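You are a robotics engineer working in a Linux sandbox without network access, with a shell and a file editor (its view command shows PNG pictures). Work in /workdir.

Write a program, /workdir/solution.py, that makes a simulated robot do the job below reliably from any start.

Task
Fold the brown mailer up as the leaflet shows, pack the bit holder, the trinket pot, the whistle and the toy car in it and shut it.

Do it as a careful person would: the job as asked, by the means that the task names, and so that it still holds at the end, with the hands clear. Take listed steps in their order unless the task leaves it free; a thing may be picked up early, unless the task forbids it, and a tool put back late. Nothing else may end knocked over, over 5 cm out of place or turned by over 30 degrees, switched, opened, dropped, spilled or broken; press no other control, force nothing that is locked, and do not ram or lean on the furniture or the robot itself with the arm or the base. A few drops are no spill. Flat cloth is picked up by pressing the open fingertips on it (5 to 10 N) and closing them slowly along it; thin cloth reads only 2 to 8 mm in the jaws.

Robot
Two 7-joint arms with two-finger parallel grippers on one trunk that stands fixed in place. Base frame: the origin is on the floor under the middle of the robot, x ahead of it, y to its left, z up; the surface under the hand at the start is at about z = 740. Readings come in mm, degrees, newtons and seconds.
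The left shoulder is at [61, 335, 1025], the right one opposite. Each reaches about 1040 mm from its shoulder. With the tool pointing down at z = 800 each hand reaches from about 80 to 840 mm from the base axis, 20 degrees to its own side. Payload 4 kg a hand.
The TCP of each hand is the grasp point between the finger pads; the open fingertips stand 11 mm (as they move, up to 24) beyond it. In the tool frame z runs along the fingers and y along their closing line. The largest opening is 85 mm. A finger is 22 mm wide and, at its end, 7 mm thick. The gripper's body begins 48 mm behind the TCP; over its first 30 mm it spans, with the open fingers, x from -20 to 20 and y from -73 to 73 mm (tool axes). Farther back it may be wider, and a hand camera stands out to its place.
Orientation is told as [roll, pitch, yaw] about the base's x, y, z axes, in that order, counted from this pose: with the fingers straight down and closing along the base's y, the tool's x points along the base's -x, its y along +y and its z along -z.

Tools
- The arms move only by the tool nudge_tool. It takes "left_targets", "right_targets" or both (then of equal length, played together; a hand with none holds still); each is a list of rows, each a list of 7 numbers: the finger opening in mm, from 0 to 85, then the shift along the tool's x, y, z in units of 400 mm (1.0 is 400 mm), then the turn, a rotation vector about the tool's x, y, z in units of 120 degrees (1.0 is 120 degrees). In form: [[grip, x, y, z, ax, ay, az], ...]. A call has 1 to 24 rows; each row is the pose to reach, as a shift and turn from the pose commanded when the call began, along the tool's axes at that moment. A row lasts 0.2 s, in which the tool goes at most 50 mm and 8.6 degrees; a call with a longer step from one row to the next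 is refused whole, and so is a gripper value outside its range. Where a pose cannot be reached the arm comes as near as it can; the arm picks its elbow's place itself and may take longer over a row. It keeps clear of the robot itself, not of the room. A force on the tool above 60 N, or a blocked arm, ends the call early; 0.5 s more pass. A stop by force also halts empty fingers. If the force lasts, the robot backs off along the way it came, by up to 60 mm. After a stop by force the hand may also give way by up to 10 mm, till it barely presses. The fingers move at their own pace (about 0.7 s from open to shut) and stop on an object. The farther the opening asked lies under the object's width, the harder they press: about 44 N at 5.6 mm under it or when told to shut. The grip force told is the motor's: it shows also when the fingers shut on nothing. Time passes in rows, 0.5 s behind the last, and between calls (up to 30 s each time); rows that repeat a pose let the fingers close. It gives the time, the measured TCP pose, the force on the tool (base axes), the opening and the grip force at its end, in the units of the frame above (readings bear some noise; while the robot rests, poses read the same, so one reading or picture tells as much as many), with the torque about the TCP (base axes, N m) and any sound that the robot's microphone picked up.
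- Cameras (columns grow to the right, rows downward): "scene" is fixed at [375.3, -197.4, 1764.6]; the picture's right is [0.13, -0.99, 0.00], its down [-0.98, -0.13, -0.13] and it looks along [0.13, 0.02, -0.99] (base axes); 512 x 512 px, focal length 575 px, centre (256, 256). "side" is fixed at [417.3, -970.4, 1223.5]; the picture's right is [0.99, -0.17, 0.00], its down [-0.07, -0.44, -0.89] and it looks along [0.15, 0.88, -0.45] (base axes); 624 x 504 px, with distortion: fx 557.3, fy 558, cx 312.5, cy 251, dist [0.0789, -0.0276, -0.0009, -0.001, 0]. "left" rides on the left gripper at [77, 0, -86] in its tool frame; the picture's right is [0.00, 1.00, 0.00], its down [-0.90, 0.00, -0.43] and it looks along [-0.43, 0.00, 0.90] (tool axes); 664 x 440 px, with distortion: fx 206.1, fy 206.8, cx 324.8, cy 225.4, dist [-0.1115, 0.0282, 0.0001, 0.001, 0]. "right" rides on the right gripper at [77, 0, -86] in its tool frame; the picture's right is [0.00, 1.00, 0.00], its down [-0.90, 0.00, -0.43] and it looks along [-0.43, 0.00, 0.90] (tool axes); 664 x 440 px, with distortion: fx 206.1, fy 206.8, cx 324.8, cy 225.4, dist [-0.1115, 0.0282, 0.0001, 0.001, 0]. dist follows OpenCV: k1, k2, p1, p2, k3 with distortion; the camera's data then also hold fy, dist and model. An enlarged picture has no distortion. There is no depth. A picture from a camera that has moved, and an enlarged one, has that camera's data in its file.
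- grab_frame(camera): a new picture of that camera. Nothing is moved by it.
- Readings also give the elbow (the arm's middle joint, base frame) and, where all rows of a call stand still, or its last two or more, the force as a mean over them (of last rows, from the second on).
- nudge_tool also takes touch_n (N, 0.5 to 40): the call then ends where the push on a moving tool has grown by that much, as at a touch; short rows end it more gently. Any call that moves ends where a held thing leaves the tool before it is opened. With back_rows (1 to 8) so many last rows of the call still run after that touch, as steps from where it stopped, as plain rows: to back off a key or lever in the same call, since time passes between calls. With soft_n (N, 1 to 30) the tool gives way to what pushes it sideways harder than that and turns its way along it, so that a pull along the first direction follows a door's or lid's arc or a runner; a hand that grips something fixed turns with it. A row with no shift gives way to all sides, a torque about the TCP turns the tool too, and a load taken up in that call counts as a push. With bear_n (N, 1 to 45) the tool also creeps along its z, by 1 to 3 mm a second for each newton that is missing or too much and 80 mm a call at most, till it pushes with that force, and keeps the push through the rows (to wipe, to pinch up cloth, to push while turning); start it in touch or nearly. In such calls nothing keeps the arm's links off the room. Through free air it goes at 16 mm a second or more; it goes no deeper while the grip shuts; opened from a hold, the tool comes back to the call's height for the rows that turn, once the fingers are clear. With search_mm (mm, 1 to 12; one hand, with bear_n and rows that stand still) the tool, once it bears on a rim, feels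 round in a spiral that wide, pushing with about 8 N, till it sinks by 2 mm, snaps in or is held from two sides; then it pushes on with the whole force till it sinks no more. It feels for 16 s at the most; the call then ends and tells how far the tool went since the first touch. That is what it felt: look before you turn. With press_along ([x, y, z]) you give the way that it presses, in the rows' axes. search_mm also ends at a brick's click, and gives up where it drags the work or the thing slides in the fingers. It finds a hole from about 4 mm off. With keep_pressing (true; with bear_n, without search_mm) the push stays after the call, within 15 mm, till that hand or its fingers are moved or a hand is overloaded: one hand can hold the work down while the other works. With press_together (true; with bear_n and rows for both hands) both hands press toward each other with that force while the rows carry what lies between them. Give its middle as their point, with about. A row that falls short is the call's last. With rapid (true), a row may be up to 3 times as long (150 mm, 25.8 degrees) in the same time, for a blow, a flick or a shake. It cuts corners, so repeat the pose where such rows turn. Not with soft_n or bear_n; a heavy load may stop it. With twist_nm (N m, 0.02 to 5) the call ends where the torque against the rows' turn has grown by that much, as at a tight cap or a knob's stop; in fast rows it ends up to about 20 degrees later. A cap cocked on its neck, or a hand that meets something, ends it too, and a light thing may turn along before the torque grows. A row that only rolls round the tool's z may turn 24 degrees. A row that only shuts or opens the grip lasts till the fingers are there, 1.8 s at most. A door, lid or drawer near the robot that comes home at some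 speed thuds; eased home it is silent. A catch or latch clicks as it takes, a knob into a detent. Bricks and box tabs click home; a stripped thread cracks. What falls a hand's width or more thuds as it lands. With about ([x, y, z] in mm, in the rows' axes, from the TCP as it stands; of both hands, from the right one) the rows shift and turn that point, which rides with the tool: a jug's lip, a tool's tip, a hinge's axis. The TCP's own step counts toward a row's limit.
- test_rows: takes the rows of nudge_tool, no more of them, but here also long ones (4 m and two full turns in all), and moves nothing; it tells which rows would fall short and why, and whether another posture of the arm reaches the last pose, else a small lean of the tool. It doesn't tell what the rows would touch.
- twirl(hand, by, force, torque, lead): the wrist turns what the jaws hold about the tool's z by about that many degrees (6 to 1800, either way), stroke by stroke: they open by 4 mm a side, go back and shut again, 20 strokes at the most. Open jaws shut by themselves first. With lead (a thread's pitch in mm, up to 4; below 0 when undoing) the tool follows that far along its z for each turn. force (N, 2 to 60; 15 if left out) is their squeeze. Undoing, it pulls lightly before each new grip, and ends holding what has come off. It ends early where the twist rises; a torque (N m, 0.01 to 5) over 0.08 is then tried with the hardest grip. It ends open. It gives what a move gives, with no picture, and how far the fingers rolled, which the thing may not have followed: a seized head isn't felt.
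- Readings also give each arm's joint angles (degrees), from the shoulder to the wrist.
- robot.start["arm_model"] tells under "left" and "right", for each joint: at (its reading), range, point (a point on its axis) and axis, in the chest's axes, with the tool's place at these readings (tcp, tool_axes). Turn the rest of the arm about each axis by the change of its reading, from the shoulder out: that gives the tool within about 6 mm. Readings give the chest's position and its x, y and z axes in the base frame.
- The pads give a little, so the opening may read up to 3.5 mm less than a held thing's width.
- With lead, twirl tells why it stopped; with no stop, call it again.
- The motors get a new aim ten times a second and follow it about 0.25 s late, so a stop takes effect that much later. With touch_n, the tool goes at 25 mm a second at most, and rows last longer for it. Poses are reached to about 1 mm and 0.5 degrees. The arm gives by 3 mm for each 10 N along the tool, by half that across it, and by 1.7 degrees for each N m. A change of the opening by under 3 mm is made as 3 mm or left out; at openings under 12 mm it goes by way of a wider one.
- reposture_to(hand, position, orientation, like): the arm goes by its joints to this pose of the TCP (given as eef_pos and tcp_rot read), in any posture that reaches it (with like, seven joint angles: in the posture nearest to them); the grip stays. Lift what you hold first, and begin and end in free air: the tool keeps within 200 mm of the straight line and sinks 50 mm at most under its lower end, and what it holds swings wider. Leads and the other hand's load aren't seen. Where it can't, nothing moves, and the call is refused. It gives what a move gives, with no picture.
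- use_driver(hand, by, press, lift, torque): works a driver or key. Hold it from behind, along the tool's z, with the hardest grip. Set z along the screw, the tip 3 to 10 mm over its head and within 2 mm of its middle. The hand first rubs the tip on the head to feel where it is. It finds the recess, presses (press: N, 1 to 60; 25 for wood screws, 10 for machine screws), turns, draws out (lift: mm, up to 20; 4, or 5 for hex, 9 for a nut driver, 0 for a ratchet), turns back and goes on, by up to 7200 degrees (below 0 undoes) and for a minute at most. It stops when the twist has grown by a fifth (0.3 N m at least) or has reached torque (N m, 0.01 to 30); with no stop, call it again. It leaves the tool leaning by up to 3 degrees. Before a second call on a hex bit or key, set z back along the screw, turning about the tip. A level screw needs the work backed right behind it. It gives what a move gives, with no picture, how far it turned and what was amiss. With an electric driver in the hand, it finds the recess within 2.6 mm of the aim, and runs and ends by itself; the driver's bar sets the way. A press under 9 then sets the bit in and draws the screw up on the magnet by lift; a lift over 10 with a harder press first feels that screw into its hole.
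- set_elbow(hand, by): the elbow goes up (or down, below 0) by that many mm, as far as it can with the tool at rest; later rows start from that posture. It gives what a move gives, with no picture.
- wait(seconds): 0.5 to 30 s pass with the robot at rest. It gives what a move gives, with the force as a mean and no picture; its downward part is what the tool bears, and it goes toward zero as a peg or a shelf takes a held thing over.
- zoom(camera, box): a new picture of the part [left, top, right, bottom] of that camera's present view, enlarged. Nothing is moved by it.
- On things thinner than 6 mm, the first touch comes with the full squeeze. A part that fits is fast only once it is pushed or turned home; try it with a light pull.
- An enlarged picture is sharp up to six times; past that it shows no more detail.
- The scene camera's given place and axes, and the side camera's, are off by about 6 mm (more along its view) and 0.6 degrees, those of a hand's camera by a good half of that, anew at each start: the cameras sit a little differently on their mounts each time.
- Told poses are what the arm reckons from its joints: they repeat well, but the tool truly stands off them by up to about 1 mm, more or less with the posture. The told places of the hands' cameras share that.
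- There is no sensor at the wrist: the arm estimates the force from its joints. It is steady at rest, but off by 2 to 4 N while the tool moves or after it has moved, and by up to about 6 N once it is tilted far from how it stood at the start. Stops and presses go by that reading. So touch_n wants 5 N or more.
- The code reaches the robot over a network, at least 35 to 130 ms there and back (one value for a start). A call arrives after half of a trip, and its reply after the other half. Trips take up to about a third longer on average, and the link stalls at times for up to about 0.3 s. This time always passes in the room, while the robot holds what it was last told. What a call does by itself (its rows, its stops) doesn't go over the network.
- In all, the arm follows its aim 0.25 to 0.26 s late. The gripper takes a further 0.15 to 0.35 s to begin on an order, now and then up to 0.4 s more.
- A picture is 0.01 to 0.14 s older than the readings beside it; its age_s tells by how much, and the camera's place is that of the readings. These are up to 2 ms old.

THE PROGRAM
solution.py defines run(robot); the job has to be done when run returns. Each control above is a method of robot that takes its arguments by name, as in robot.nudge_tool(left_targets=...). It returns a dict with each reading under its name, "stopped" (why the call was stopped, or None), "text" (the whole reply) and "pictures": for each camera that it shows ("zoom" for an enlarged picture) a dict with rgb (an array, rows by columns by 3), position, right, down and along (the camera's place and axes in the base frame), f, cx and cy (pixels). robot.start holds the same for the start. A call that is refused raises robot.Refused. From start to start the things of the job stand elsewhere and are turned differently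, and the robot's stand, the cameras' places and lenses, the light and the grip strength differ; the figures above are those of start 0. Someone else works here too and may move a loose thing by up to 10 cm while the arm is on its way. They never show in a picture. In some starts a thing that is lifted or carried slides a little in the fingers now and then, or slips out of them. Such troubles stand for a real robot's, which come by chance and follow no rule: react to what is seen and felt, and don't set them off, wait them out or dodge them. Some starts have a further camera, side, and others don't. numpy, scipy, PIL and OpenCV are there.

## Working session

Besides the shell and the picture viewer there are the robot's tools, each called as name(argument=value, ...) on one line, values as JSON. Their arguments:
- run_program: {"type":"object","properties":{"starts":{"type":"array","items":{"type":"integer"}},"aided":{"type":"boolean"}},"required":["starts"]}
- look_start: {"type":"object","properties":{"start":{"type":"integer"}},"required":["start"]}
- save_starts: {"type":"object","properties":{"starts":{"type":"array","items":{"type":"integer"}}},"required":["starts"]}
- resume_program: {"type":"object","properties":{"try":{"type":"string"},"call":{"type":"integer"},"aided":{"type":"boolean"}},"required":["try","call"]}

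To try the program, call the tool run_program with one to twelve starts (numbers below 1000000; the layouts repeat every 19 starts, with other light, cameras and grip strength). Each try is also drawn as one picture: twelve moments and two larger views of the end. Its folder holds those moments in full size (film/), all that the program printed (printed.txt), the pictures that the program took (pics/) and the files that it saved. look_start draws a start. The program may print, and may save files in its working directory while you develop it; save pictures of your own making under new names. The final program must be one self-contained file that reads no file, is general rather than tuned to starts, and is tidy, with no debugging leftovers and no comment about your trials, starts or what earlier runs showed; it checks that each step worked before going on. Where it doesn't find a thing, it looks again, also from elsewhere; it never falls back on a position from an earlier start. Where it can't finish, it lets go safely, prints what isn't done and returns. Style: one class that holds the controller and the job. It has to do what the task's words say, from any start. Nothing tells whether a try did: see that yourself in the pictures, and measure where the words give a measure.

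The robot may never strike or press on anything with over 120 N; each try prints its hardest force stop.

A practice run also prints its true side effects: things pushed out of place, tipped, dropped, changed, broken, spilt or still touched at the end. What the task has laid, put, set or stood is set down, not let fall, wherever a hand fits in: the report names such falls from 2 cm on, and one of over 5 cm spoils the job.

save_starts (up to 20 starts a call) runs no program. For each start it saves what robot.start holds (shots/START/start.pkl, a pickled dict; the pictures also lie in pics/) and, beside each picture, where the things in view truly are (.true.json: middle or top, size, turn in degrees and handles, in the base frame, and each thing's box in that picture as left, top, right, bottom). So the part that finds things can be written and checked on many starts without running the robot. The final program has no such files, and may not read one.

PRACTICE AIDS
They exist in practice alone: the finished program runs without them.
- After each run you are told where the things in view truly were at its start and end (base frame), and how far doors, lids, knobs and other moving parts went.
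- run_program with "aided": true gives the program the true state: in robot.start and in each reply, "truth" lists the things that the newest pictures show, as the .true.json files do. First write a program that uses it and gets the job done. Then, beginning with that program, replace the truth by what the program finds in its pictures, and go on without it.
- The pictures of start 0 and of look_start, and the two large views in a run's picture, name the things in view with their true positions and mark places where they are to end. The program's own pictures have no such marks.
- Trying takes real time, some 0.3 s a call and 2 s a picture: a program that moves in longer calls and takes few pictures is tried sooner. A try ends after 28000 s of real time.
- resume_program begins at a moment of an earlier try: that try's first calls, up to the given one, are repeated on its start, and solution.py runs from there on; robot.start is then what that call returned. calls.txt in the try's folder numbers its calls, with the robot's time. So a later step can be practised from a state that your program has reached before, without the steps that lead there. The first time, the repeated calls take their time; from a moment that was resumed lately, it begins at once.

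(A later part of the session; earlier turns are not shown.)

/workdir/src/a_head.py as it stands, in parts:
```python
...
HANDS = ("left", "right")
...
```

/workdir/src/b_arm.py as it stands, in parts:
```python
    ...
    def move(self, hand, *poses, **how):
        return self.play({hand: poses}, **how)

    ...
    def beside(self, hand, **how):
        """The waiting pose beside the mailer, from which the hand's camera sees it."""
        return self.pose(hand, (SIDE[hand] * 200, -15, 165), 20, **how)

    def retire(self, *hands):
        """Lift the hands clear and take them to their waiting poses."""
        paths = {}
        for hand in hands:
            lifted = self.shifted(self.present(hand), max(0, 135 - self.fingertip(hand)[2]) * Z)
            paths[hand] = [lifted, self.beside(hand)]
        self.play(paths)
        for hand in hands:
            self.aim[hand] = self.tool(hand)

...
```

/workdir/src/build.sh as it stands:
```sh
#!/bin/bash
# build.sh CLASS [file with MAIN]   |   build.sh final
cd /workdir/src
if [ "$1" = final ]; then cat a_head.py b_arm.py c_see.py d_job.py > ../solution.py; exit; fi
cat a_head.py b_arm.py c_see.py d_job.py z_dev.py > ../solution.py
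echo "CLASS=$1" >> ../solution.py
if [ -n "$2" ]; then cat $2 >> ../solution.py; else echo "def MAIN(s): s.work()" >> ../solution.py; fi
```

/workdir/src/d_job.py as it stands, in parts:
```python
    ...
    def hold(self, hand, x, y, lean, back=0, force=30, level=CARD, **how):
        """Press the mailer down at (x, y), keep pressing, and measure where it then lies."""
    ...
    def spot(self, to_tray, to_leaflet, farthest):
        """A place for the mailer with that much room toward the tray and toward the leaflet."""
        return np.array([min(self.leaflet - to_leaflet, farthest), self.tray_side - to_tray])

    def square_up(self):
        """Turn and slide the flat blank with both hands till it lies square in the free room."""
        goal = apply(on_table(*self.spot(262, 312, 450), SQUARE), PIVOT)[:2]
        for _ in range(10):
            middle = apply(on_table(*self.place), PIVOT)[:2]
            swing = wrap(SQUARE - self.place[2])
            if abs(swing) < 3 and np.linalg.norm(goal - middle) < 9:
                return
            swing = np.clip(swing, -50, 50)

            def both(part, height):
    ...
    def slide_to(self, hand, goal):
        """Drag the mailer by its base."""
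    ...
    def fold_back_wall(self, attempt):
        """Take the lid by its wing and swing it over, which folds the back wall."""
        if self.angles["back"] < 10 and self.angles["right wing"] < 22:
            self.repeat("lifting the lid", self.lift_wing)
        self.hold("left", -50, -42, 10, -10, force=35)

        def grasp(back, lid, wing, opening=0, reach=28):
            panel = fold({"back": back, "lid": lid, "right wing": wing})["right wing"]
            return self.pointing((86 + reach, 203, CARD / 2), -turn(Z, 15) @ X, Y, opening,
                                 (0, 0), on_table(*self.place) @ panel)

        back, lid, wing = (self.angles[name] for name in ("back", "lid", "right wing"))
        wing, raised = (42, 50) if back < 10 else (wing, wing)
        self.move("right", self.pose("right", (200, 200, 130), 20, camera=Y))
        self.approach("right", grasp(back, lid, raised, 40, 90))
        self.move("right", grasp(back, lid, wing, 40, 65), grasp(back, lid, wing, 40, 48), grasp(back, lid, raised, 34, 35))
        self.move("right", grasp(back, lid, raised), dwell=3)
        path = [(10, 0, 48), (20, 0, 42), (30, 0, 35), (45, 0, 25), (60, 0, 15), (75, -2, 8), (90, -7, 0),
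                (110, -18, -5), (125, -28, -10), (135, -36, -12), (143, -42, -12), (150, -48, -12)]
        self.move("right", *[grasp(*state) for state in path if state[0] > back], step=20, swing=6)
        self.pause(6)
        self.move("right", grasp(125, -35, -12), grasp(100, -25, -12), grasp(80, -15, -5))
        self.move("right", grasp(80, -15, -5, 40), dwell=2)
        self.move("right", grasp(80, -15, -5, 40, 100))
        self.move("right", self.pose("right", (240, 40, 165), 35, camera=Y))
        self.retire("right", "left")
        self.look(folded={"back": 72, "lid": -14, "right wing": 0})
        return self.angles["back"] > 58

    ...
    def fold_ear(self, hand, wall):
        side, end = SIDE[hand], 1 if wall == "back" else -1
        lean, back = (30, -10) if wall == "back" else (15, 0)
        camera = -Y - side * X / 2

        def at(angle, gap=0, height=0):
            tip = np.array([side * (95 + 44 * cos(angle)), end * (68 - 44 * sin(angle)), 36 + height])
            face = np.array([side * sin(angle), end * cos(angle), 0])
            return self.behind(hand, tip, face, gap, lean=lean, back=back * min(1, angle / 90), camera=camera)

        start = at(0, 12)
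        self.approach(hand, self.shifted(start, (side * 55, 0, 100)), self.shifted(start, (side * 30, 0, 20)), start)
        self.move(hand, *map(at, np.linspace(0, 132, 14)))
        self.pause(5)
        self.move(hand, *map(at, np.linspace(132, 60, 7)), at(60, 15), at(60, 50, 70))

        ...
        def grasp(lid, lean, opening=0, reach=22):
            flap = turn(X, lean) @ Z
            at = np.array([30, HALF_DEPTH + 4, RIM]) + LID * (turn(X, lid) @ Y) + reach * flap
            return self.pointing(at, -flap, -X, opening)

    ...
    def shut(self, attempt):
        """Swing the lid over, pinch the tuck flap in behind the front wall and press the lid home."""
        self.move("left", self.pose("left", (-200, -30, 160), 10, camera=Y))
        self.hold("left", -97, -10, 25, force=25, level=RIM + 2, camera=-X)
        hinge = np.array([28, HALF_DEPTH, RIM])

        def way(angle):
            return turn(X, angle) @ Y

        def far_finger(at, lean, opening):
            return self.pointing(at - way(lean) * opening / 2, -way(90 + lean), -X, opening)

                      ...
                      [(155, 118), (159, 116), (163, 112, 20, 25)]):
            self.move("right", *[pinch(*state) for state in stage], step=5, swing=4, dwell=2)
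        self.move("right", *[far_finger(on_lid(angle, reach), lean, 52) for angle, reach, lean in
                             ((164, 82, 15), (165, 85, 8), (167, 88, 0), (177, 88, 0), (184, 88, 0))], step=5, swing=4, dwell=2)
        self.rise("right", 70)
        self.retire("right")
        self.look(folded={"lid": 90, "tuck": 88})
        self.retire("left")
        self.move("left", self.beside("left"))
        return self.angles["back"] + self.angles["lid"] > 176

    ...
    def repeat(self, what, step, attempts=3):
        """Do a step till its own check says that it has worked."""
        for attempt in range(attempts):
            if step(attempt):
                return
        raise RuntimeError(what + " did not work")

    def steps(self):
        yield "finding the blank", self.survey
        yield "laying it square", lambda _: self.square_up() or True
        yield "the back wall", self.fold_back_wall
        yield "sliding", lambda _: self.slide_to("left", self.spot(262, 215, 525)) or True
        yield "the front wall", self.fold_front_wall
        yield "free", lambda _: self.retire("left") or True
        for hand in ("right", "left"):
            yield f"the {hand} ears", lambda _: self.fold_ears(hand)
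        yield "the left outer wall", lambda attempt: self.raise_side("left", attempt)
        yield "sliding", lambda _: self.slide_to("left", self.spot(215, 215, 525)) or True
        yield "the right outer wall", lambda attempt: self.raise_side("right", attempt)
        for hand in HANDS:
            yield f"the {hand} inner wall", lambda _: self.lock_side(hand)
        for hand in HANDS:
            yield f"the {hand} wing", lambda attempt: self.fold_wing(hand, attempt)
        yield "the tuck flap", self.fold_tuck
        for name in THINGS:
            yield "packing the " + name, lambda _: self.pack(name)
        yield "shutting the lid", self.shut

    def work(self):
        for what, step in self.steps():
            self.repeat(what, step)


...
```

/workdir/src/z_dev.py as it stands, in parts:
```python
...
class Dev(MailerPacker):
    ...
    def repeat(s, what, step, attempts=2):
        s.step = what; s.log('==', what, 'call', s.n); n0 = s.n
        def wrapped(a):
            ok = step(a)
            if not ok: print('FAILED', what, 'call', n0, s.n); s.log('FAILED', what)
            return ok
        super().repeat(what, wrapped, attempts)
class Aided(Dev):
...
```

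```bash
cd /workdir/src; python3 - <<'EOF'
import re
s=open('d_job.py').read()
s=s.replace("grasp(back, lid, raised, 34, 35))","grasp(back, lid, raised, 34))")
s=s.replace('self.hold("left", -97, -10, 25,','self.hold("left", -100, -10, 25,')
s=s.replace('''        self.move("left", self.beside("left"))
        return self.angles["back"]''','''        return self.angles["back"]''')
open('d_job.py','w').write(s)
s=open('b_arm.py').read()
s=s.replace('''            paths[hand] = [lifted, self.beside(hand)]
''','''            camera_outside = lifted[1][:, 0] @ self.beside(hand)[1][:, 0] < -0.5
            paths[hand] = [lifted, *[self.beside(hand, camera=Y)] * int(camera_outside), self.beside(hand)]
''')
open('b_arm.py','w').write(s)
EOF
cd /workdir; cat > dev/kin.py <<'EOF'
"""offline kinematic pass over layouts: python3 dev/kin.py K..."""
import sys,os,json; sys.path.insert(0,'/workdir/dev')
from fake import *
os.makedirs('/tmp/kin',exist_ok=True); os.chdir('/tmp/kin')
g={}; exec(open('/workdir/solution.py').read(),g)
class F(Fake):
    def check(s,h,p):
        t=super().check(h,p); s.log[-1]+=(s.who.step,)
        if t: s.bad.setdefault((s.who.step,h),t[len(h)+14:])
        return ''
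class Kin(g['Aided']):
    def keep(s,**k): pass
    def look(s,folded=None,**k):
        if s.tray is None:
            m=s.T['brown mailer']; s.place=np.array([*m['centre'][:2],m['yaw']],float)
            b,c=np.array(s.T['bit holder']['centre']),np.array(s.T['toy car']['centre']); s.tray=(b+c)[:2]/2-[5,0]; s.tray_side=s.tray[1]-82; s.leaflet=s.tray[0]+240
        s.angles.update(folded or {})
    def survey(s,a): return g['Aided'].survey(s,a)
    def call(s,c,**a):
        if c=='grab_frame': return {'pictures':{'left':{}}}
        return super().call(c,**a)
    def log(s,*a): pass
for k in map(int,sys.argv[1:]):
    f=F(k); f.bad={}; s=Kin(f); f.who=s; s.work(); E={}; J={}
    for n,h,q,P,st in f.log:
        if h=='left' and P[3][0]>s.tray[0]-300: E[st]=max(E.get(st,-999),P[3][1]-s.tray[1])
        J[h]=np.r_[np.minimum(J.get(h,np.r_[q,q])[:7],q),np.maximum(J.get(h,np.r_[q,q])[7:],q)]
    print(k,'t',int(f.t),'tray',s.tray,'elbow>120:',{a:int(b) for a,b in E.items() if b>120},'bad',f.bad)
EOF
src/build.sh Aided; time python3 dev/kin.py 11 0 8 13 12 10
```

```text
11 t 537 tray [556.5 169.5] elbow>120: {'the left inner wall': 133} bad {('the left ears', 'left'): '[ 21.  48.  -6.  94. -48.  26. 172.]'}
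0 t 561 tray [505.5  70. ] elbow>120: {'the left ears': 126, 'the left outer wall': 121, 'the left inner wall': 169, 'the left wing': 131, 'packing the trinket pot': 322, 'packing the whistle': 447, 'packing the toy car': 403, 'packing the bit holder': 338, 'shutting the lid': 277} bad {('lifting the lid', 'right'): '[-25.  84.   2.  14. -35. 115.  26.]', ('the right ears', 'right'): '[-57.  33. -37. 102.   6.  58. 173.]', ('packing the trinket pot', 'left'): '[ 48.  75.  25.   5. -25. 100. 126.]', ('packing the whistle', 'left'): '[ -12.   63.   90.  -88. -121.   74.   14.]', ('packing the toy car', 'left'): '[ -11.   64.   90.  -83. -121.   76.   17.]', ('packing the bit holder', 'left'): '[  -3.   42.  124.  -90. -154.   53.   35.]', ('shutting the lid', 'left'): '[   2.   44.  126.  -84. -155.   54.   28.]'}
8 t 540 tray [406.  165.5] elbow>120: {'the left outer wall': 147, 'the left inner wall': 162} bad {('the left ears', 'left'): '[ 19.  45. -10. 102. -48.  27. 173.]'}
13 t 538 tray [451.5 238.5] elbow>120: {} bad {('the left ears', 'left'): '[ 12.  39.   6.  88. -41.  57. 174.]'}
12 t 538 tray [459.5 165.5] elbow>120: {'the left inner wall': 152} bad {('the left ears', 'left'): '[ 19.  46.  -9.  98. -47.  25. 172.]'}
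10 t 539 tray [555.5 270. ] elbow>120: {} bad {('the left ears', 'left'): '[  6.  47.   2.  79. -38.  57. 173.]'}
real	0m23.741s
user	0m22.919s
sys	0m0.329s
```

```bash
cd /workdir/src; python3 - <<'EOF'
s=open('d_job.py').read()
s=s.replace("camera = -Y - side * X / 2","camera = -Y - 0.75 * side * X")
s=s.replace('''        """A place for the mailer with that much room toward the tray and toward the leaflet."""
        return np.array([min(self.leaflet - to_leaflet, farthest), self.tray_side - to_tray])''','''        """A place for the mailer with that much room toward the tray and the leaflet, within the arms' reach."""
        y = self.tray_side - to_tray
        return np.array([min(self.leaflet - to_leaflet, farthest + y / 4), y])

    def packing_spot(self):
        """A place near enough for the left hand to reach straight down into the mailer."""
        y = max(self.place[1], min(self.tray_side - 160, -110))
        return np.array([min(self.place[0], 620 + 0.8 * y), y])''')
s=s.replace("self.spot(262, 312, 450)","self.spot(262, 312, 465)").replace("215, 525)","215, 555)")
s=s.replace('''        for hand in HANDS:
            yield f"the {hand} wing"''','''        yield "sliding", lambda _: self.slide_to("left", self.packing_spot()) or True
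        for hand in HANDS:
            yield f"the {hand} wing"''')
open('d_job.py','w').write(s)
s=open('z_dev.py').read()
s=s.replace("        s.step = what; s.log(","        outer = getattr(s, 'step', ''); s.step = what; s.log(").replace("        super().repeat(what, wrapped, attempts)","        super().repeat(what, wrapped, attempts); s.step = outer")
open('z_dev.py','w').write(s)
EOF
cd /workdir; src/build.sh Aided; (python3 dev/kin.py 0 1 2 3 4 5 6 8 9 > /tmp/k1 2>&1 & python3 dev/kin.py 10 11 12 13 14 15 16 17 18 7 > /tmp/k2 2>&1; wait); cat /tmp/k1 /tmp/k2 | cut -c1-330
```

```text
0 t 568 tray [505.5  70. ] elbow>120: {'the left ears': 120, 'the left outer wall': 124, 'the left inner wall': 170, 'the left wing': 162, 'the right wing': 124, 'the tuck flap': 124, 'packing the trinket pot': 128, 'packing the whistle': 139, 'packing the toy car': 129, 'packing the bit holder': 132, 'shutting the lid': 122} ba
1 t 546 tray [509.  132.5] elbow>120: {'the left outer wall': 127, 'the left inner wall': 169, 'the left wing': 149, 'packing the whistle': 124, 'packing the bit holder': 126} bad {}
2 t 545 tray [510.  137.5] elbow>120: {'the left inner wall': 160, 'the left wing': 141} bad {}
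3 t 545 tray [505.5 170. ] elbow>120: {'the left inner wall': 143} bad {}
4 t 545 tray [503.5 137.5] elbow>120: {'the left outer wall': 120, 'the left inner wall': 161, 'the left wing': 142} bad {}
5 t 537 tray [456.5 177. ] elbow>120: {'the left inner wall': 146} bad {('the right ears', 'right'): '[-31.  51. -21.  84. -15.  56. 172.]'}
6 t 535 tray [447.5 218. ] elbow>120: {} bad {('the left ears', 'left'): '[ 18.  46.   1.  98. -52.  37. 172.]'}
8 t 547 tray [406.  165.5] elbow>120: {'the left outer wall': 148, 'the left inner wall': 163, 'packing the whistle': 121, 'packing the bit holder': 125} bad {('the left ears', 'left'): '[ 18.  43. -19. 111. -59.  11. 173.]'}
9 t 537 tray [502.5 178. ] elbow>120: {'the left inner wall': 134} bad {}
10 t 538 tray [555.5 270. ] elbow>120: {} bad {('the left ears', 'left'): '[ 10.  48.  -2.  93. -46.  38. 172.]'}
11 t 544 tray [556.5 169.5] elbow>120: {'the left inner wall': 137} bad {}
12 t 545 tray [459.5 165.5] elbow>120: {'the left inner wall': 152} bad {}
13 t 537 tray [451.5 238.5] elbow>120: {} bad {('the left ears', 'left'): '[ 16.  47.   3.  95. -51.  41. 173.]'}
14 t 548 tray [513. 181.] elbow>120: {'the left inner wall': 129} bad {}
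15 t 545 tray [506. 113.] elbow>120: {'the left outer wall': 134, 'the left inner wall': 178, 'the left wing': 157, 'packing the whistle': 131, 'packing the toy car': 123, 'packing the bit holder': 130} bad {}
16 t 546 tray [554.5 164. ] elbow>120: {'the left inner wall': 150} bad {}
17 t 545 tray [502.5  71.5] elbow>120: {'the left ears': 132, 'the left outer wall': 141, 'the left inner wall': 188, 'the left wing': 170, 'the right wing': 131, 'the tuck flap': 131, 'packing the trinket pot': 136, 'packing the whistle': 151, 'packing the toy car': 137, 'packing the bit holder': 160, 'shutting the lid': 131} b
18 t 536 tray [551.5 175. ] elbow>120: {'the left inner wall': 138} bad {}
7 t 544 tray [505.5 164. ] elbow>120: {'the left inner wall': 140} bad {}
```

```bash
cd /workdir; sed -i 's/camera = -Y - 0.75 \* side \* X/camera = -0.7 * Y - side * X/' src/d_job.py; src/build.sh Aided; python3 dev/kin.py 0 17 8 | sed 's/elbow.*bad/bad/'
```

```text
0 t 566 tray [505.5  70. ] bad {('the back wall', 'right'): '[-47.  81. -21.  42. -31. 119. 108.]'}
17 t 543 tray [502.5  71.5] bad {('the back wall', 'right'): '[-49.  82. -27.  42. -26. 117. 106.]'}
8 t 545 tray [406.  165.5] bad {}
```

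run_program(starts=[11,0,17,8], aided=true)

```text
start 11: the program ran to its end; ended at 278 s after 175 calls; force stops 0; side effects: order box is still touched; picture: runs/068_start11/film.png
truly, at the start (base frame, mm): brown mailer middle [428.0, -128.0, 741.0], turned -88.0 degrees; bit holder middle [482.0, 169.0, 753.0], turned -90.0 degrees; brown mailer inside top [432.0, -128.0, 743.0], turned -88.0 degrees; trinket pot middle [580.0, 148.0, 753.0], turned -83.0 degrees; whistle middle [531.0, 188.0, 752.0], turned -98.0 degrees; toy car middle [641.0, 170.0, 754.0], turned -87.0 degrees; order tray middle [556.0, 170.0, 746.0], turned -93.0 degrees; brown mailer right back ear middle [522.0, -246.0, 741.0], turned to 0.0 degrees (shut 90.0, open 0.0); brown mailer right outer wall middle [433.0, -255.0, 741.0], turned to 0.0 degrees (shut 90.0, open 0.0); brown mailer right wall top middle [435.0, -287.0, 741.0], turned to 0.0 degrees (shut 90.0, open 0.0); brown mailer back wall middle [518.0, -124.0, 741.0], turned to -0.0 degrees (shut 90.0, open 0.0); brown mailer right inner wall middle [436.0, -319.0, 741.0], turned to 0.0 degrees (shut 90.0, open 0.0); brown mailer right lid wing middle [613.0, -228.0, 741.0], turned to 0.0 degrees (shut 90.0, open 0.0); brown mailer left inner wall middle [419.0, 64.0, 741.0], turned to 0.0 degrees (shut 90.0, open 0.0); brown mailer lid middle [607.0, -120.0, 741.0], turned to -0.0 degrees (shut 90.0, open 0.0); brown mailer right front ear middle [344.0, -254.0, 741.0], turned to 0.0 degrees (shut 90.0, open 0.0)
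truly, at the end (base frame, mm): brown mailer middle [522.0, -180.0, 741.0], turned -85.0 degrees; bit holder middle [482.0, 169.0, 753.0], turned -90.0 degrees; brown mailer inside top [526.0, -180.0, 743.0], turned -85.0 degrees; trinket pot middle [580.0, 148.0, 753.0], turned -83.0 degrees; whistle middle [531.0, 188.0, 752.0], turned -98.0 degrees; toy car middle [641.0, 170.0, 754.0], turned -87.0 degrees; brown mailer left inner wall middle [507.0, 8.0, 755.0], turned to 26.1 degrees (shut 90.0, open 0.0); brown mailer right front ear middle [487.0, -285.0, 775.0], turned to 75.6 degrees (shut 90.0, open 0.0); brown mailer right back ear middle [574.0, -278.0, 775.0], turned to 74.6 degrees (shut 90.0, open 0.0); brown mailer right outer wall middle [532.0, -307.0, 742.0], turned to 0.0 degrees (shut 90.0, open 0.0); brown mailer front wall middle [453.0, -185.0, 769.0], turned to 75.6 degrees (shut 90.0, open 0.0); brown mailer back wall middle [591.0, -175.0, 770.0], turned to 73.7 degrees (shut 90.0, open 0.0); brown mailer left wall top middle [509.0, -21.0, 742.0], turned to 0.8 degrees (shut 90.0, open 0.0); brown mailer right wall top middle [534.0, -339.0, 742.0], turned to 0.0 degrees (shut 90.0, open 0.0); brown mailer left outer wall middle [512.0, -53.0, 742.0], turned to 0.0 degrees (shut 90.0, open 0.0); order tray middle [556.0, 170.0, 746.0], turned -93.0 degrees
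truly, parts that move: brown mailer right back ear turns from 90 (shut) to 0 (open) degrees: 0 at the start, -4.5 to 128.4 on the way, 74.6 at the end; brown mailer right outer wall turns from 90 (shut) to 0 (open) degrees: 0 at the start, 0 to 0.1 on the way, 0 at the end; brown mailer right wall top turns from 90 (shut) to 0 (open) degrees: 0 at the start, 0 to 0 on the way, 0 at the end; brown mailer back wall turns from 90 (shut) to 0 (open) degrees: -0 at the start, -0 to 136.8 on the way, 73.7 at the end; brown mailer right inner wall turns from 90 (shut) to 0 (open) degrees: 0 at the start, 0 to 0 on the way, -0 at the end; brown mailer right lid wing turns from 90 (shut) to 0 (open) degrees: 0 at the start, -9.2 to 74.2 on the way, 2.4 at the end; brown mailer left inner wall turns from 90 (shut) to 0 (open) degrees: 0 at the start, 0 to 58.2 on the way, 26.1 at the end; brown mailer lid turns from 90 (shut) to 0 (open) degrees: -0 at the start, -31.8 to 3.3 on the way, -14.5 at the end
FAILED the front wall call 78 100
GAVE UP the left outer wall call 175 stopped in row 6 (left hand): the arm was blocked (upper arm on something outside); the commanded pose is now the measured one
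elbow 262 calls 175

start 0: the program ran to its end; ended at 299 s after 204 calls; force stops 0; side effects: order box is still touched; picture: runs/068_start0/film.png
truly, at the start (base frame, mm): brown mailer middle [473.0, -188.0, 741.0], turned 143.0 degrees; bit holder middle [431.0, 65.0, 753.0], turned -87.0 degrees; brown mailer inside top [471.0, -192.0, 743.0], turned 143.0 degrees; trinket pot middle [530.0, 50.0, 753.0], turned -80.0 degrees; whistle middle [479.0, 87.0, 752.0], turned -95.0 degrees; toy car middle [590.0, 75.0, 754.0], turned -84.0 degrees; order tray middle [505.0, 70.0, 746.0], turned -90.0 degrees; brown mailer back wall middle [418.0, -261.0, 741.0], turned to -0.0 degrees (shut 90.0, open 0.0); brown mailer left back ear middle [517.0, -333.0, 741.0], turned to 0.0 degrees (shut 90.0, open 0.0); brown mailer right front ear middle [429.0, -43.0, 741.0], turned to -0.0 degrees (shut 90.0, open 0.0); brown mailer lid middle [365.0, -332.0, 741.0], turned to 0.0 degrees (shut 90.0, open 0.0); brown mailer left outer wall middle [575.0, -265.0, 741.0], turned to 0.0 degrees (shut 90.0, open 0.0); brown mailer left lid wing middle [451.0, -398.0, 741.0], turned to 0.0 degrees (shut 90.0, open 0.0); brown mailer left wall top middle [601.0, -285.0, 741.0], turned to 0.0 degrees (shut 90.0, open 0.0); brown mailer front wall middle [528.0, -116.0, 741.0], turned to 0.0 degrees (shut 90.0, open 0.0); brown mailer left inner wall middle [626.0, -304.0, 741.0], turned to 0.0 degrees (shut 90.0, open 0.0)
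truly, at the end (base frame, mm): brown mailer middle [489.0, -274.0, 741.0], turned -91.0 degrees; bit holder middle [431.0, 65.0, 753.0], turned -87.0 degrees; brown mailer inside top [493.0, -274.0, 743.0], turned -91.0 degrees; trinket pot middle [530.0, 50.0, 753.0], turned -80.0 degrees; whistle middle [479.0, 87.0, 752.0], turned -95.0 degrees; toy car middle [590.0, 75.0, 754.0], turned -84.0 degrees; brown mailer right front ear middle [443.0, -375.0, 775.0], turned to 75.2 degrees (shut 90.0, open 0.0); brown mailer right back ear middle [530.0, -377.0, 775.0], turned to 73.9 degrees (shut 90.0, open 0.0); brown mailer front wall middle [420.0, -272.0, 769.0], turned to 74.0 degrees (shut 90.0, open 0.0); brown mailer back wall middle [558.0, -275.0, 770.0], turned to 75.1 degrees (shut 90.0, open 0.0); brown mailer right outer wall middle [487.0, -401.0, 742.0], turned to 0.0 degrees (shut 90.0, open 0.0); brown mailer left lid wing middle [599.0, -168.0, 850.0], turned to 0.1 degrees (shut 90.0, open 0.0); brown mailer right wall top middle [486.0, -433.0, 742.0], turned to -0.0 degrees (shut 90.0, open 0.0); brown mailer lid middle [597.0, -276.0, 849.0], turned to -16.2 degrees (shut 90.0, open 0.0); brown mailer left back ear middle [561.0, -153.0, 768.0], turned to -0.7 degrees (shut 90.0, open 0.0); brown mailer left front ear middle [448.0, -172.0, 775.0], turned to 76.6 degrees (shut 90.0, open 0.0)
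truly, parts that move: brown mailer back wall turns from 90 (shut) to 0 (open) degrees: -0 at the start, -0 to 139.3 on the way, 75.1 at the end; brown mailer left back ear turns from 90 (shut) to 0 (open) degrees: 0 at the start, -9.5 to 0.1 on the way, -0.7 at the end; brown mailer right front ear turns from 90 (shut) to 0 (open) degrees: -0 at the start, -0 to 130.4 on the way, 75.2 at the end; brown mailer lid turns from 90 (shut) to 0 (open) degrees: 0 at the start, -35.2 to 4.4 on the way, -16.2 at the end; brown mailer left outer wall turns from 90 (shut) to 0 (open) degrees: 0 at the start, 0 to 0.1 on the way, 0 at the end; brown mailer left lid wing turns from 90 (shut) to 0 (open) degrees: 0 at the start, 0 to 0.1 on the way, 0.1 at the end; brown mailer left wall top turns from 90 (shut) to 0 (open) degrees: 0 at the start, 0 to 0 on the way, -0 at the end; brown mailer front wall turns from 90 (shut) to 0 (open) degrees: 0 at the start, 0 to 132.4 on the way, 74 at the end
GAVE UP the left ears call 204 stopped in row 5 (left hand): the arm was blocked (upper arm on something outside); the commanded pose is now the measured one
elbow 217 calls 204

start 17: the program ran to its end; ended at 98 s after 71 calls; force stops 0; side effects: order box is still touched; picture: runs/068_start17/film.png
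truly, at the start (base frame, mm): brown mailer middle [423.0, -237.0, 741.0], turned -86.0 degrees; bit holder middle [430.0, 91.0, 753.0], turned -105.0 degrees; brown mailer inside top [427.0, -237.0, 743.0], turned -86.0 degrees; trinket pot middle [520.0, 46.0, 753.0], turned -98.0 degrees; whistle middle [483.0, 97.0, 752.0], turned -113.0 degrees; toy car middle [585.0, 52.0, 754.0], turned -102.0 degrees; brown mailer back wall middle [514.0, -230.0, 741.0], turned to -0.0 degrees (shut 90.0, open 0.0); order tray middle [502.0, 73.0, 746.0], turned -108.0 degrees; brown mailer lid middle [602.0, -224.0, 741.0], turned to -0.0 degrees (shut 90.0, open 0.0); brown mailer left back ear middle [503.0, -109.0, 741.0], turned to 0.0 degrees (shut 90.0, open 0.0); brown mailer right back ear middle [521.0, -352.0, 741.0], turned to 0.0 degrees (shut 90.0, open 0.0); brown mailer left outer wall middle [414.0, -110.0, 741.0], turned to 0.0 degrees (shut 90.0, open 0.0); brown mailer right outer wall middle [433.0, -364.0, 741.0], turned to 0.0 degrees (shut 90.0, open 0.0); brown mailer left lid wing middle [596.0, -116.0, 741.0], turned to 0.0 degrees (shut 90.0, open 0.0); brown mailer right lid wing middle [612.0, -332.0, 741.0], turned to 0.0 degrees (shut 90.0, open 0.0); brown mailer front wall middle [333.0, -244.0, 741.0], turned to 0.0 degrees (shut 90.0, open 0.0)
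truly, at the end (base frame, mm): brown mailer middle [395.0, -296.0, 741.0], turned -90.0 degrees; bit holder middle [430.0, 91.0, 753.0], turned -105.0 degrees; brown mailer inside top [399.0, -296.0, 743.0], turned -90.0 degrees; trinket pot middle [520.0, 46.0, 753.0], turned -98.0 degrees; whistle middle [483.0, 97.0, 752.0], turned -113.0 degrees; toy car middle [585.0, 52.0, 754.0], turned -102.0 degrees; brown mailer front wall middle [305.0, -296.0, 742.0], turned to 0.4 degrees (shut 90.0, open 0.0); brown mailer left front ear middle [307.0, -173.0, 742.0], turned to 0.0 degrees (shut 90.0, open 0.0); brown mailer left outer wall middle [396.0, -169.0, 742.0], turned to 0.0 degrees (shut 90.0, open 0.0); brown mailer right lid wing middle [500.0, -406.0, 851.0], turned to 0.2 degrees (shut 90.0, open 0.0); brown mailer left wall top middle [397.0, -137.0, 742.0], turned to -0.0 degrees (shut 90.0, open 0.0); brown mailer back wall middle [463.0, -297.0, 770.0], turned to 76.8 degrees (shut 90.0, open 0.0); brown mailer left back ear middle [464.0, -175.0, 768.0], turned to -0.7 degrees (shut 90.0, open 0.0); brown mailer right back ear middle [463.0, -419.0, 768.0], turned to -0.7 degrees (shut 90.0, open 0.0); brown mailer left inner wall middle [397.0, -105.0, 742.0], turned to -0.0 degrees (shut 90.0, open 0.0); brown mailer right inner wall middle [394.0, -488.0, 742.0], turned to 0.0 degrees (shut 90.0, open 0.0)
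truly, parts that move: brown mailer back wall turns from 90 (shut) to 0 (open) degrees: -0 at the start, -0 to 139.8 on the way, 76.8 at the end; brown mailer lid turns from 90 (shut) to 0 (open) degrees: -0 at the start, -36.4 to 4.1 on the way, -16.6 at the end; brown mailer left back ear turns from 90 (shut) to 0 (open) degrees: 0 at the start, -10.6 to 0 on the way, -0.7 at the end; brown mailer right back ear turns from 90 (shut) to 0 (open) degrees: 0 at the start, -10.6 to 0 on the way, -0.7 at the end; brown mailer left outer wall turns from 90 (shut) to 0 (open) degrees: 0 at the start, 0 to 0.1 on the way, 0 at the end; brown mailer right outer wall turns from 90 (shut) to 0 (open) degrees: 0 at the start, 0 to 0 on the way, 0 at the end; brown mailer left lid wing turns from 90 (shut) to 0 (open) degrees: 0 at the start, 0 to 0.2 on the way, 0.2 at the end; brown mailer right lid wing turns from 90 (shut) to 0 (open) degrees: 0 at the start, -11.1 to 71.7 on the way, 0.2 at the end
GAVE UP the back wall call 71 a pose is out of reach
elbow 249 calls 71

start 8: the program ran to its end; ended at 248 s after 163 calls; force stops 0; side effects: order box is still touched; order box left inner is still touched; picture: runs/068_start8/film.png
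truly, at the start (base frame, mm): brown mailer middle [390.0, -221.0, 741.0], turned -113.0 degrees; bit holder middle [332.0, 157.0, 753.0], turned -85.0 degrees; brown mailer inside top [393.0, -223.0, 743.0], turned -113.0 degrees; trinket pot middle [431.0, 147.0, 753.0], turned -78.0 degrees; whistle middle [379.0, 181.0, 752.0], turned -93.0 degrees; toy car middle [490.0, 174.0, 754.0], turned -82.0 degrees; brown mailer back wall middle [473.0, -256.0, 741.0], turned to -0.0 degrees (shut 90.0, open 0.0); brown mailer left back ear middle [519.0, -143.0, 741.0], turned to 0.0 degrees (shut 90.0, open 0.0); order tray middle [405.0, 166.0, 746.0], turned -88.0 degrees; brown mailer lid middle [555.0, -291.0, 741.0], turned to -0.0 degrees (shut 90.0, open 0.0); brown mailer left lid wing middle [598.0, -191.0, 741.0], turned to 0.0 degrees (shut 90.0, open 0.0); brown mailer left outer wall middle [439.0, -104.0, 741.0], turned to 0.0 degrees (shut 90.0, open 0.0); brown mailer left wall top middle [452.0, -74.0, 741.0], turned to 0.0 degrees (shut 90.0, open 0.0); brown mailer left inner wall middle [464.0, -45.0, 741.0], turned to 0.0 degrees (shut 90.0, open 0.0); brown mailer tuck flap middle [634.0, -324.0, 741.0], turned to -0.0 degrees (shut 90.0, open 0.0); brown mailer right back ear middle [425.0, -369.0, 741.0], turned to 0.0 degrees (shut 90.0, open 0.0)
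truly, at the end (base frame, mm): brown mailer middle [430.0, -182.0, 741.0], turned -90.0 degrees; bit holder middle [332.0, 157.0, 753.0], turned -85.0 degrees; brown mailer inside top [434.0, -182.0, 743.0], turned -90.0 degrees; trinket pot middle [431.0, 147.0, 753.0], turned -78.0 degrees; whistle middle [379.0, 181.0, 752.0], turned -93.0 degrees; toy car middle [490.0, 174.0, 754.0], turned -82.0 degrees; brown mailer left inner wall middle [430.0, 6.0, 756.0], turned to 26.9 degrees (shut 90.0, open 0.0); brown mailer right back ear middle [473.0, -284.0, 775.0], turned to 74.9 degrees (shut 90.0, open 0.0); brown mailer right front ear middle [387.0, -284.0, 775.0], turned to 76.5 degrees (shut 90.0, open 0.0); brown mailer left wall top middle [430.0, -23.0, 742.0], turned to 1.4 degrees (shut 90.0, open 0.0); brown mailer back wall middle [499.0, -182.0, 770.0], turned to 74.9 degrees (shut 90.0, open 0.0); brown mailer right outer wall middle [430.0, -310.0, 742.0], turned to 0.0 degrees (shut 90.0, open 0.0); brown mailer front wall middle [361.0, -183.0, 769.0], turned to 74.2 degrees (shut 90.0, open 0.0); brown mailer left outer wall middle [430.0, -55.0, 742.0], turned to 0.7 degrees (shut 90.0, open 0.0); brown mailer right wall top middle [430.0, -342.0, 742.0], turned to -0.0 degrees (shut 90.0, open 0.0); order tray middle [405.0, 166.0, 746.0], turned -88.0 degrees
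truly, parts that move: brown mailer back wall turns from 90 (shut) to 0 (open) degrees: -0 at the start, -0 to 139.1 on the way, 74.9 at the end; brown mailer left back ear turns from 90 (shut) to 0 (open) degrees: 0 at the start, -9.2 to 128.7 on the way, 74.4 at the end; brown mailer lid turns from 90 (shut) to 0 (open) degrees: -0 at the start, -35.2 to 4.1 on the way, -16.2 at the end; brown mailer left lid wing turns from 90 (shut) to 0 (open) degrees: 0 at the start, 0 to 0.1 on the way, 0.1 at the end; brown mailer left outer wall turns from 90 (shut) to 0 (open) degrees: 0 at the start, 0 to 2 on the way, 0.7 at the end; brown mailer left wall top turns from 90 (shut) to 0 (open) degrees: 0 at the start, 0 to 13.6 on the way, 1.4 at the end; brown mailer left inner wall turns from 90 (shut) to 0 (open) degrees: 0 at the start, 0 to 57.8 on the way, 26.9 at the end; brown mailer tuck flap turns from 90 (shut) to 0 (open) degrees: -0 at the start, -0 to -0 on the way, 0 at the end
GAVE UP the left outer wall call 163 stopped in row 6 (left hand): the arm was blocked (upper arm on something outside); the commanded pose is now the measured one
elbow 207 calls 163
```

```bash
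cd /workdir; awk '/^==/{print} /^\[/{if(c++%4==0){split($0,a,"#"); split(a[1],b," "); print b[1],b[3],a[2]}}' runs/068_start11/log.txt | cut -c1-150; echo; grep -A22 "== the front wall" runs/068_start11/log.txt | sed 's/#.*//' | cut -c1-170
```

```text
== finding the blank call 0
[1] reposture  [-31, 26, -59, 90, 23, 76, 148] [-31, 10, -27, 93, -5, 77, 94] [214, 432, 1403]
[12] survey  [4, 27, -20, 100, -12, 46, 76] [-48, 33, -49, 101, 6, 56, 90] [249, 320, 1399]
== laying it square call 14
[20] square_up  [26, 50, -15, 89, -5, 30, 59] [-29, 48, -37, 111, 17, 28, 76] [351, 188, 1292]
== the back wall call 24
== lifting the lid call 24
[28] hold  [20, 57, -21, 64, -11, 44, 66] [-53, 35, -50, 99, 8, 59, 93] [393, 213, 1255]
[34] pry  [19, 64, -22, 65, -10, 38, 69] [0, 53, -6, 77, 10, 49, -10] [419, 211, 1210]
[38] push_over  [19, 64, -22, 65, -10, 38, 69] [-1, 52, -8, 77, 8, 50, -7] [419, 211, 1210]
[44] hold  [50, 32, -7, 95, 11, 39, 25] [-59, 28, -50, 108, 2, 56, 100] [206, 158, 1380]
[52] fold_back_wall  [54, 44, -3, 101, 15, 21, 20] [-22, 47, -16, 68, -7, 69, 14] [235, 95, 1326]
[56] fold_back_wall  [54, 44, -3, 101, 15, 20, 20] [-55, 72, -52, 86, -16, 60, 82] [235, 95, 1326]
[60] fold_back_wall  [54, 44, -2, 101, 15, 20, 20] [-49, 83, -55, 67, -11, 86, 92] [235, 95, 1325]
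== sliding call 65
[66] hold  [40, 42, -16, 76, 6, 54, 32] [-62, 32, -57, 108, 8, 57, 95] [277, 148, 1337]
[74] slide_to  [37, 59, -15, 65, 7, 49, 40] [-62, 32, -57, 108, 8, 57, 95] [350, 116, 1239]
== the front wall call 78
[82] hold  [19, 52, -29, 80, -2, 32, 55] [-50, 40, -51, 92, 11, 63, 91] [373, 225, 1286]
[88] pry  [19, 59, -29, 81, 0, 23, 58] [-1, 40, -28, 120, 35, 30, 37] [402, 217, 1241]
[94] push_over  [19, 59, -29, 81, 0, 23, 58] [-37, 53, -51, 109, 25, 35, 70] [403, 217, 1240]
[98] retire  [19, 59, -29, 81, 0, 23, 58] [-51, 41, -52, 91, 13, 64, 91] [403, 217, 1240]
[106] hold  [19, 59, -29, 80, 0, 24, 56] [-51, 41, -52, 91, 13, 64, 91] [403, 216, 1238]
[112] fold_front_wall  [19, 60, -29, 80, 0, 23, 57] [-5, 34, -34, 123, 34, 33, 38] [404, 216, 1237]
[118] push_over  [19, 60, -29, 80, 0, 23, 57] [-14, 38, -37, 116, 33, 35, 49] [405, 217, 1237]
== free call 122
== the right ears call 123
[124] hold  [23, 47, -26, 74, 2, 43, 45] [-49, 44, -54, 86, 16, 67, 91] [348, 214, 1309]
[132] fold_ear  [23, 57, -25, 80, 4, 27, 48] [-46, 48, -53, 115, 35, 39, 104] [387, 196, 1254]
[136] fold_ear  [23, 57, -25, 80, 4, 27, 48] [-39, 70, -59, 71, 27, 64, 125] [387, 196, 1254]
[140] retire  [23, 57, -25, 80, 4, 27, 48] [-50, 44, -54, 87, 15, 66, 91] [387, 196, 1254]
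== the left ears call 143
[148] hold  [4, 34, -31, 94, 1, 43, 55] [-29, 56, -45, 99, 19, 36, 77] [295, 315, 1372]
[154] fold_ear  [23, 52, -29, 82, 19, 40, 67] [-29, 56, -44, 100, 19, 36, 77] [365, 204, 1285]
[158] fold_ear  [15, 52, -29, 93, 15, 13, 81] [-29, 56, -44, 100, 19, 36, 77] [380, 249, 1285]
== the left outer wall call 163
[164] hold  [4, 33, -31, 93, 0, 45, 55] [-30, 43, -50, 95, 15, 51, 75] [286, 316, 1379]
[172] pry  [23, 49, -15, 87, 18, 47, 39] [-26, 54, -41, 100, 21, 36, 74] [354, 210, 1301]

== the front wall call 78
[79] 112 hold L(-14.6,15.2,125.1|1,-1,-1|0)  left joints allow a turn about the tool's z of: [160.0, -270.0] 
  look 15 [503.0, -175.0, -89.0] {}
[82] 114 hold L(-15.3,14.3,79.7|-1,-1,0|0)  left joints allow a turn about the tool's z of: [160.0, -270.0] 
[83] 115 hold L(-15.5,14.9,10.1|-1,-1,0|0)  left joints allow a turn about the tool's z of: [160.0, -280.0] 
[84] 117 hold L(-14.3,15.3,7.6|-15,-11,43|0)  left joints allow a turn about the tool's z of: [160.0, -280.0] 
  look 16 [503.0, -175.0, -89.0] {}
[87] 120 pry R(30.4,-131.2,7.3|2,-1,0|0)  right joints allow a turn about the tool's z of: [310.0, -180.0] 
[88] 123 pry R(32.2,-116.2,-0.1|3,-15,10|0) front=0 box=(511,-178,-88,0) right joints allow a turn about the tool's z of: [310.0, -170.0] 
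[89] 125 fold_front_wall R(30.4,-91.7,35.7|-0,-1,1|0) box=(513,-178,-88,0) right joints allow a turn about the tool's z of: [310.0, -170.0] 
[90] 126 fold_front_wall R(29.9,-138.7,36.3|0,-1,0|0)  right joints allow a turn about the tool's z of: [320.0, -180.0] 
  look 17 [513.0, -178.0, -88.0] {'front': 0}
[93] 127 fold_front_wall R(44.9,-134.9,2.2|0,-0,-0|0)  right joints allow a turn about the tool's z of: [320.0, -170.0] 
[94] 131 push_over R(45.1,-38.4,34.5|2,1,2|0)  right joints allow a turn about the tool's z of: [320.0, -140.0] 
[95] 138 fold_front_wall L(-14.7,13.8,8.0|-11,-7,43|0) R(45.4,-38.3,34.7|2,1,3|0)  
[96] 140 push_over R(45.5,-98.8,38.1|2,2,3|0)  right joints allow a turn about the tool's z of: [320.0, -160.0] 
[97] 141 fold_front_wall R(85.4,-108.6,107.9|-2,1,3|0)  right joints allow a turn about the tool's z of: [330.0, -170.0] 
[98] 143 retire R(200.5,-15.9,164.8|-0,1,2|0)  right joints allow a turn about the tool's z of: [330.0, -130.0] 
  look 18 [513.0, -178.0, -88.0] {'front': 0}
FAILED the front wall
[101] 145 hold L(-14.6,14.6,91.4|-1,-1,-1|0) box=(510,-177,-88,0) left joints allow a turn about the tool's z of: [160.0, -270.0] 
  look 19 [510.0, -177.0, -88.0] {}
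[104] 146 hold L(-15.3,15.1,80.6|-0,-1,1|0)  left joints allow a turn about the tool's z of: [160.0, -270.0] 
```

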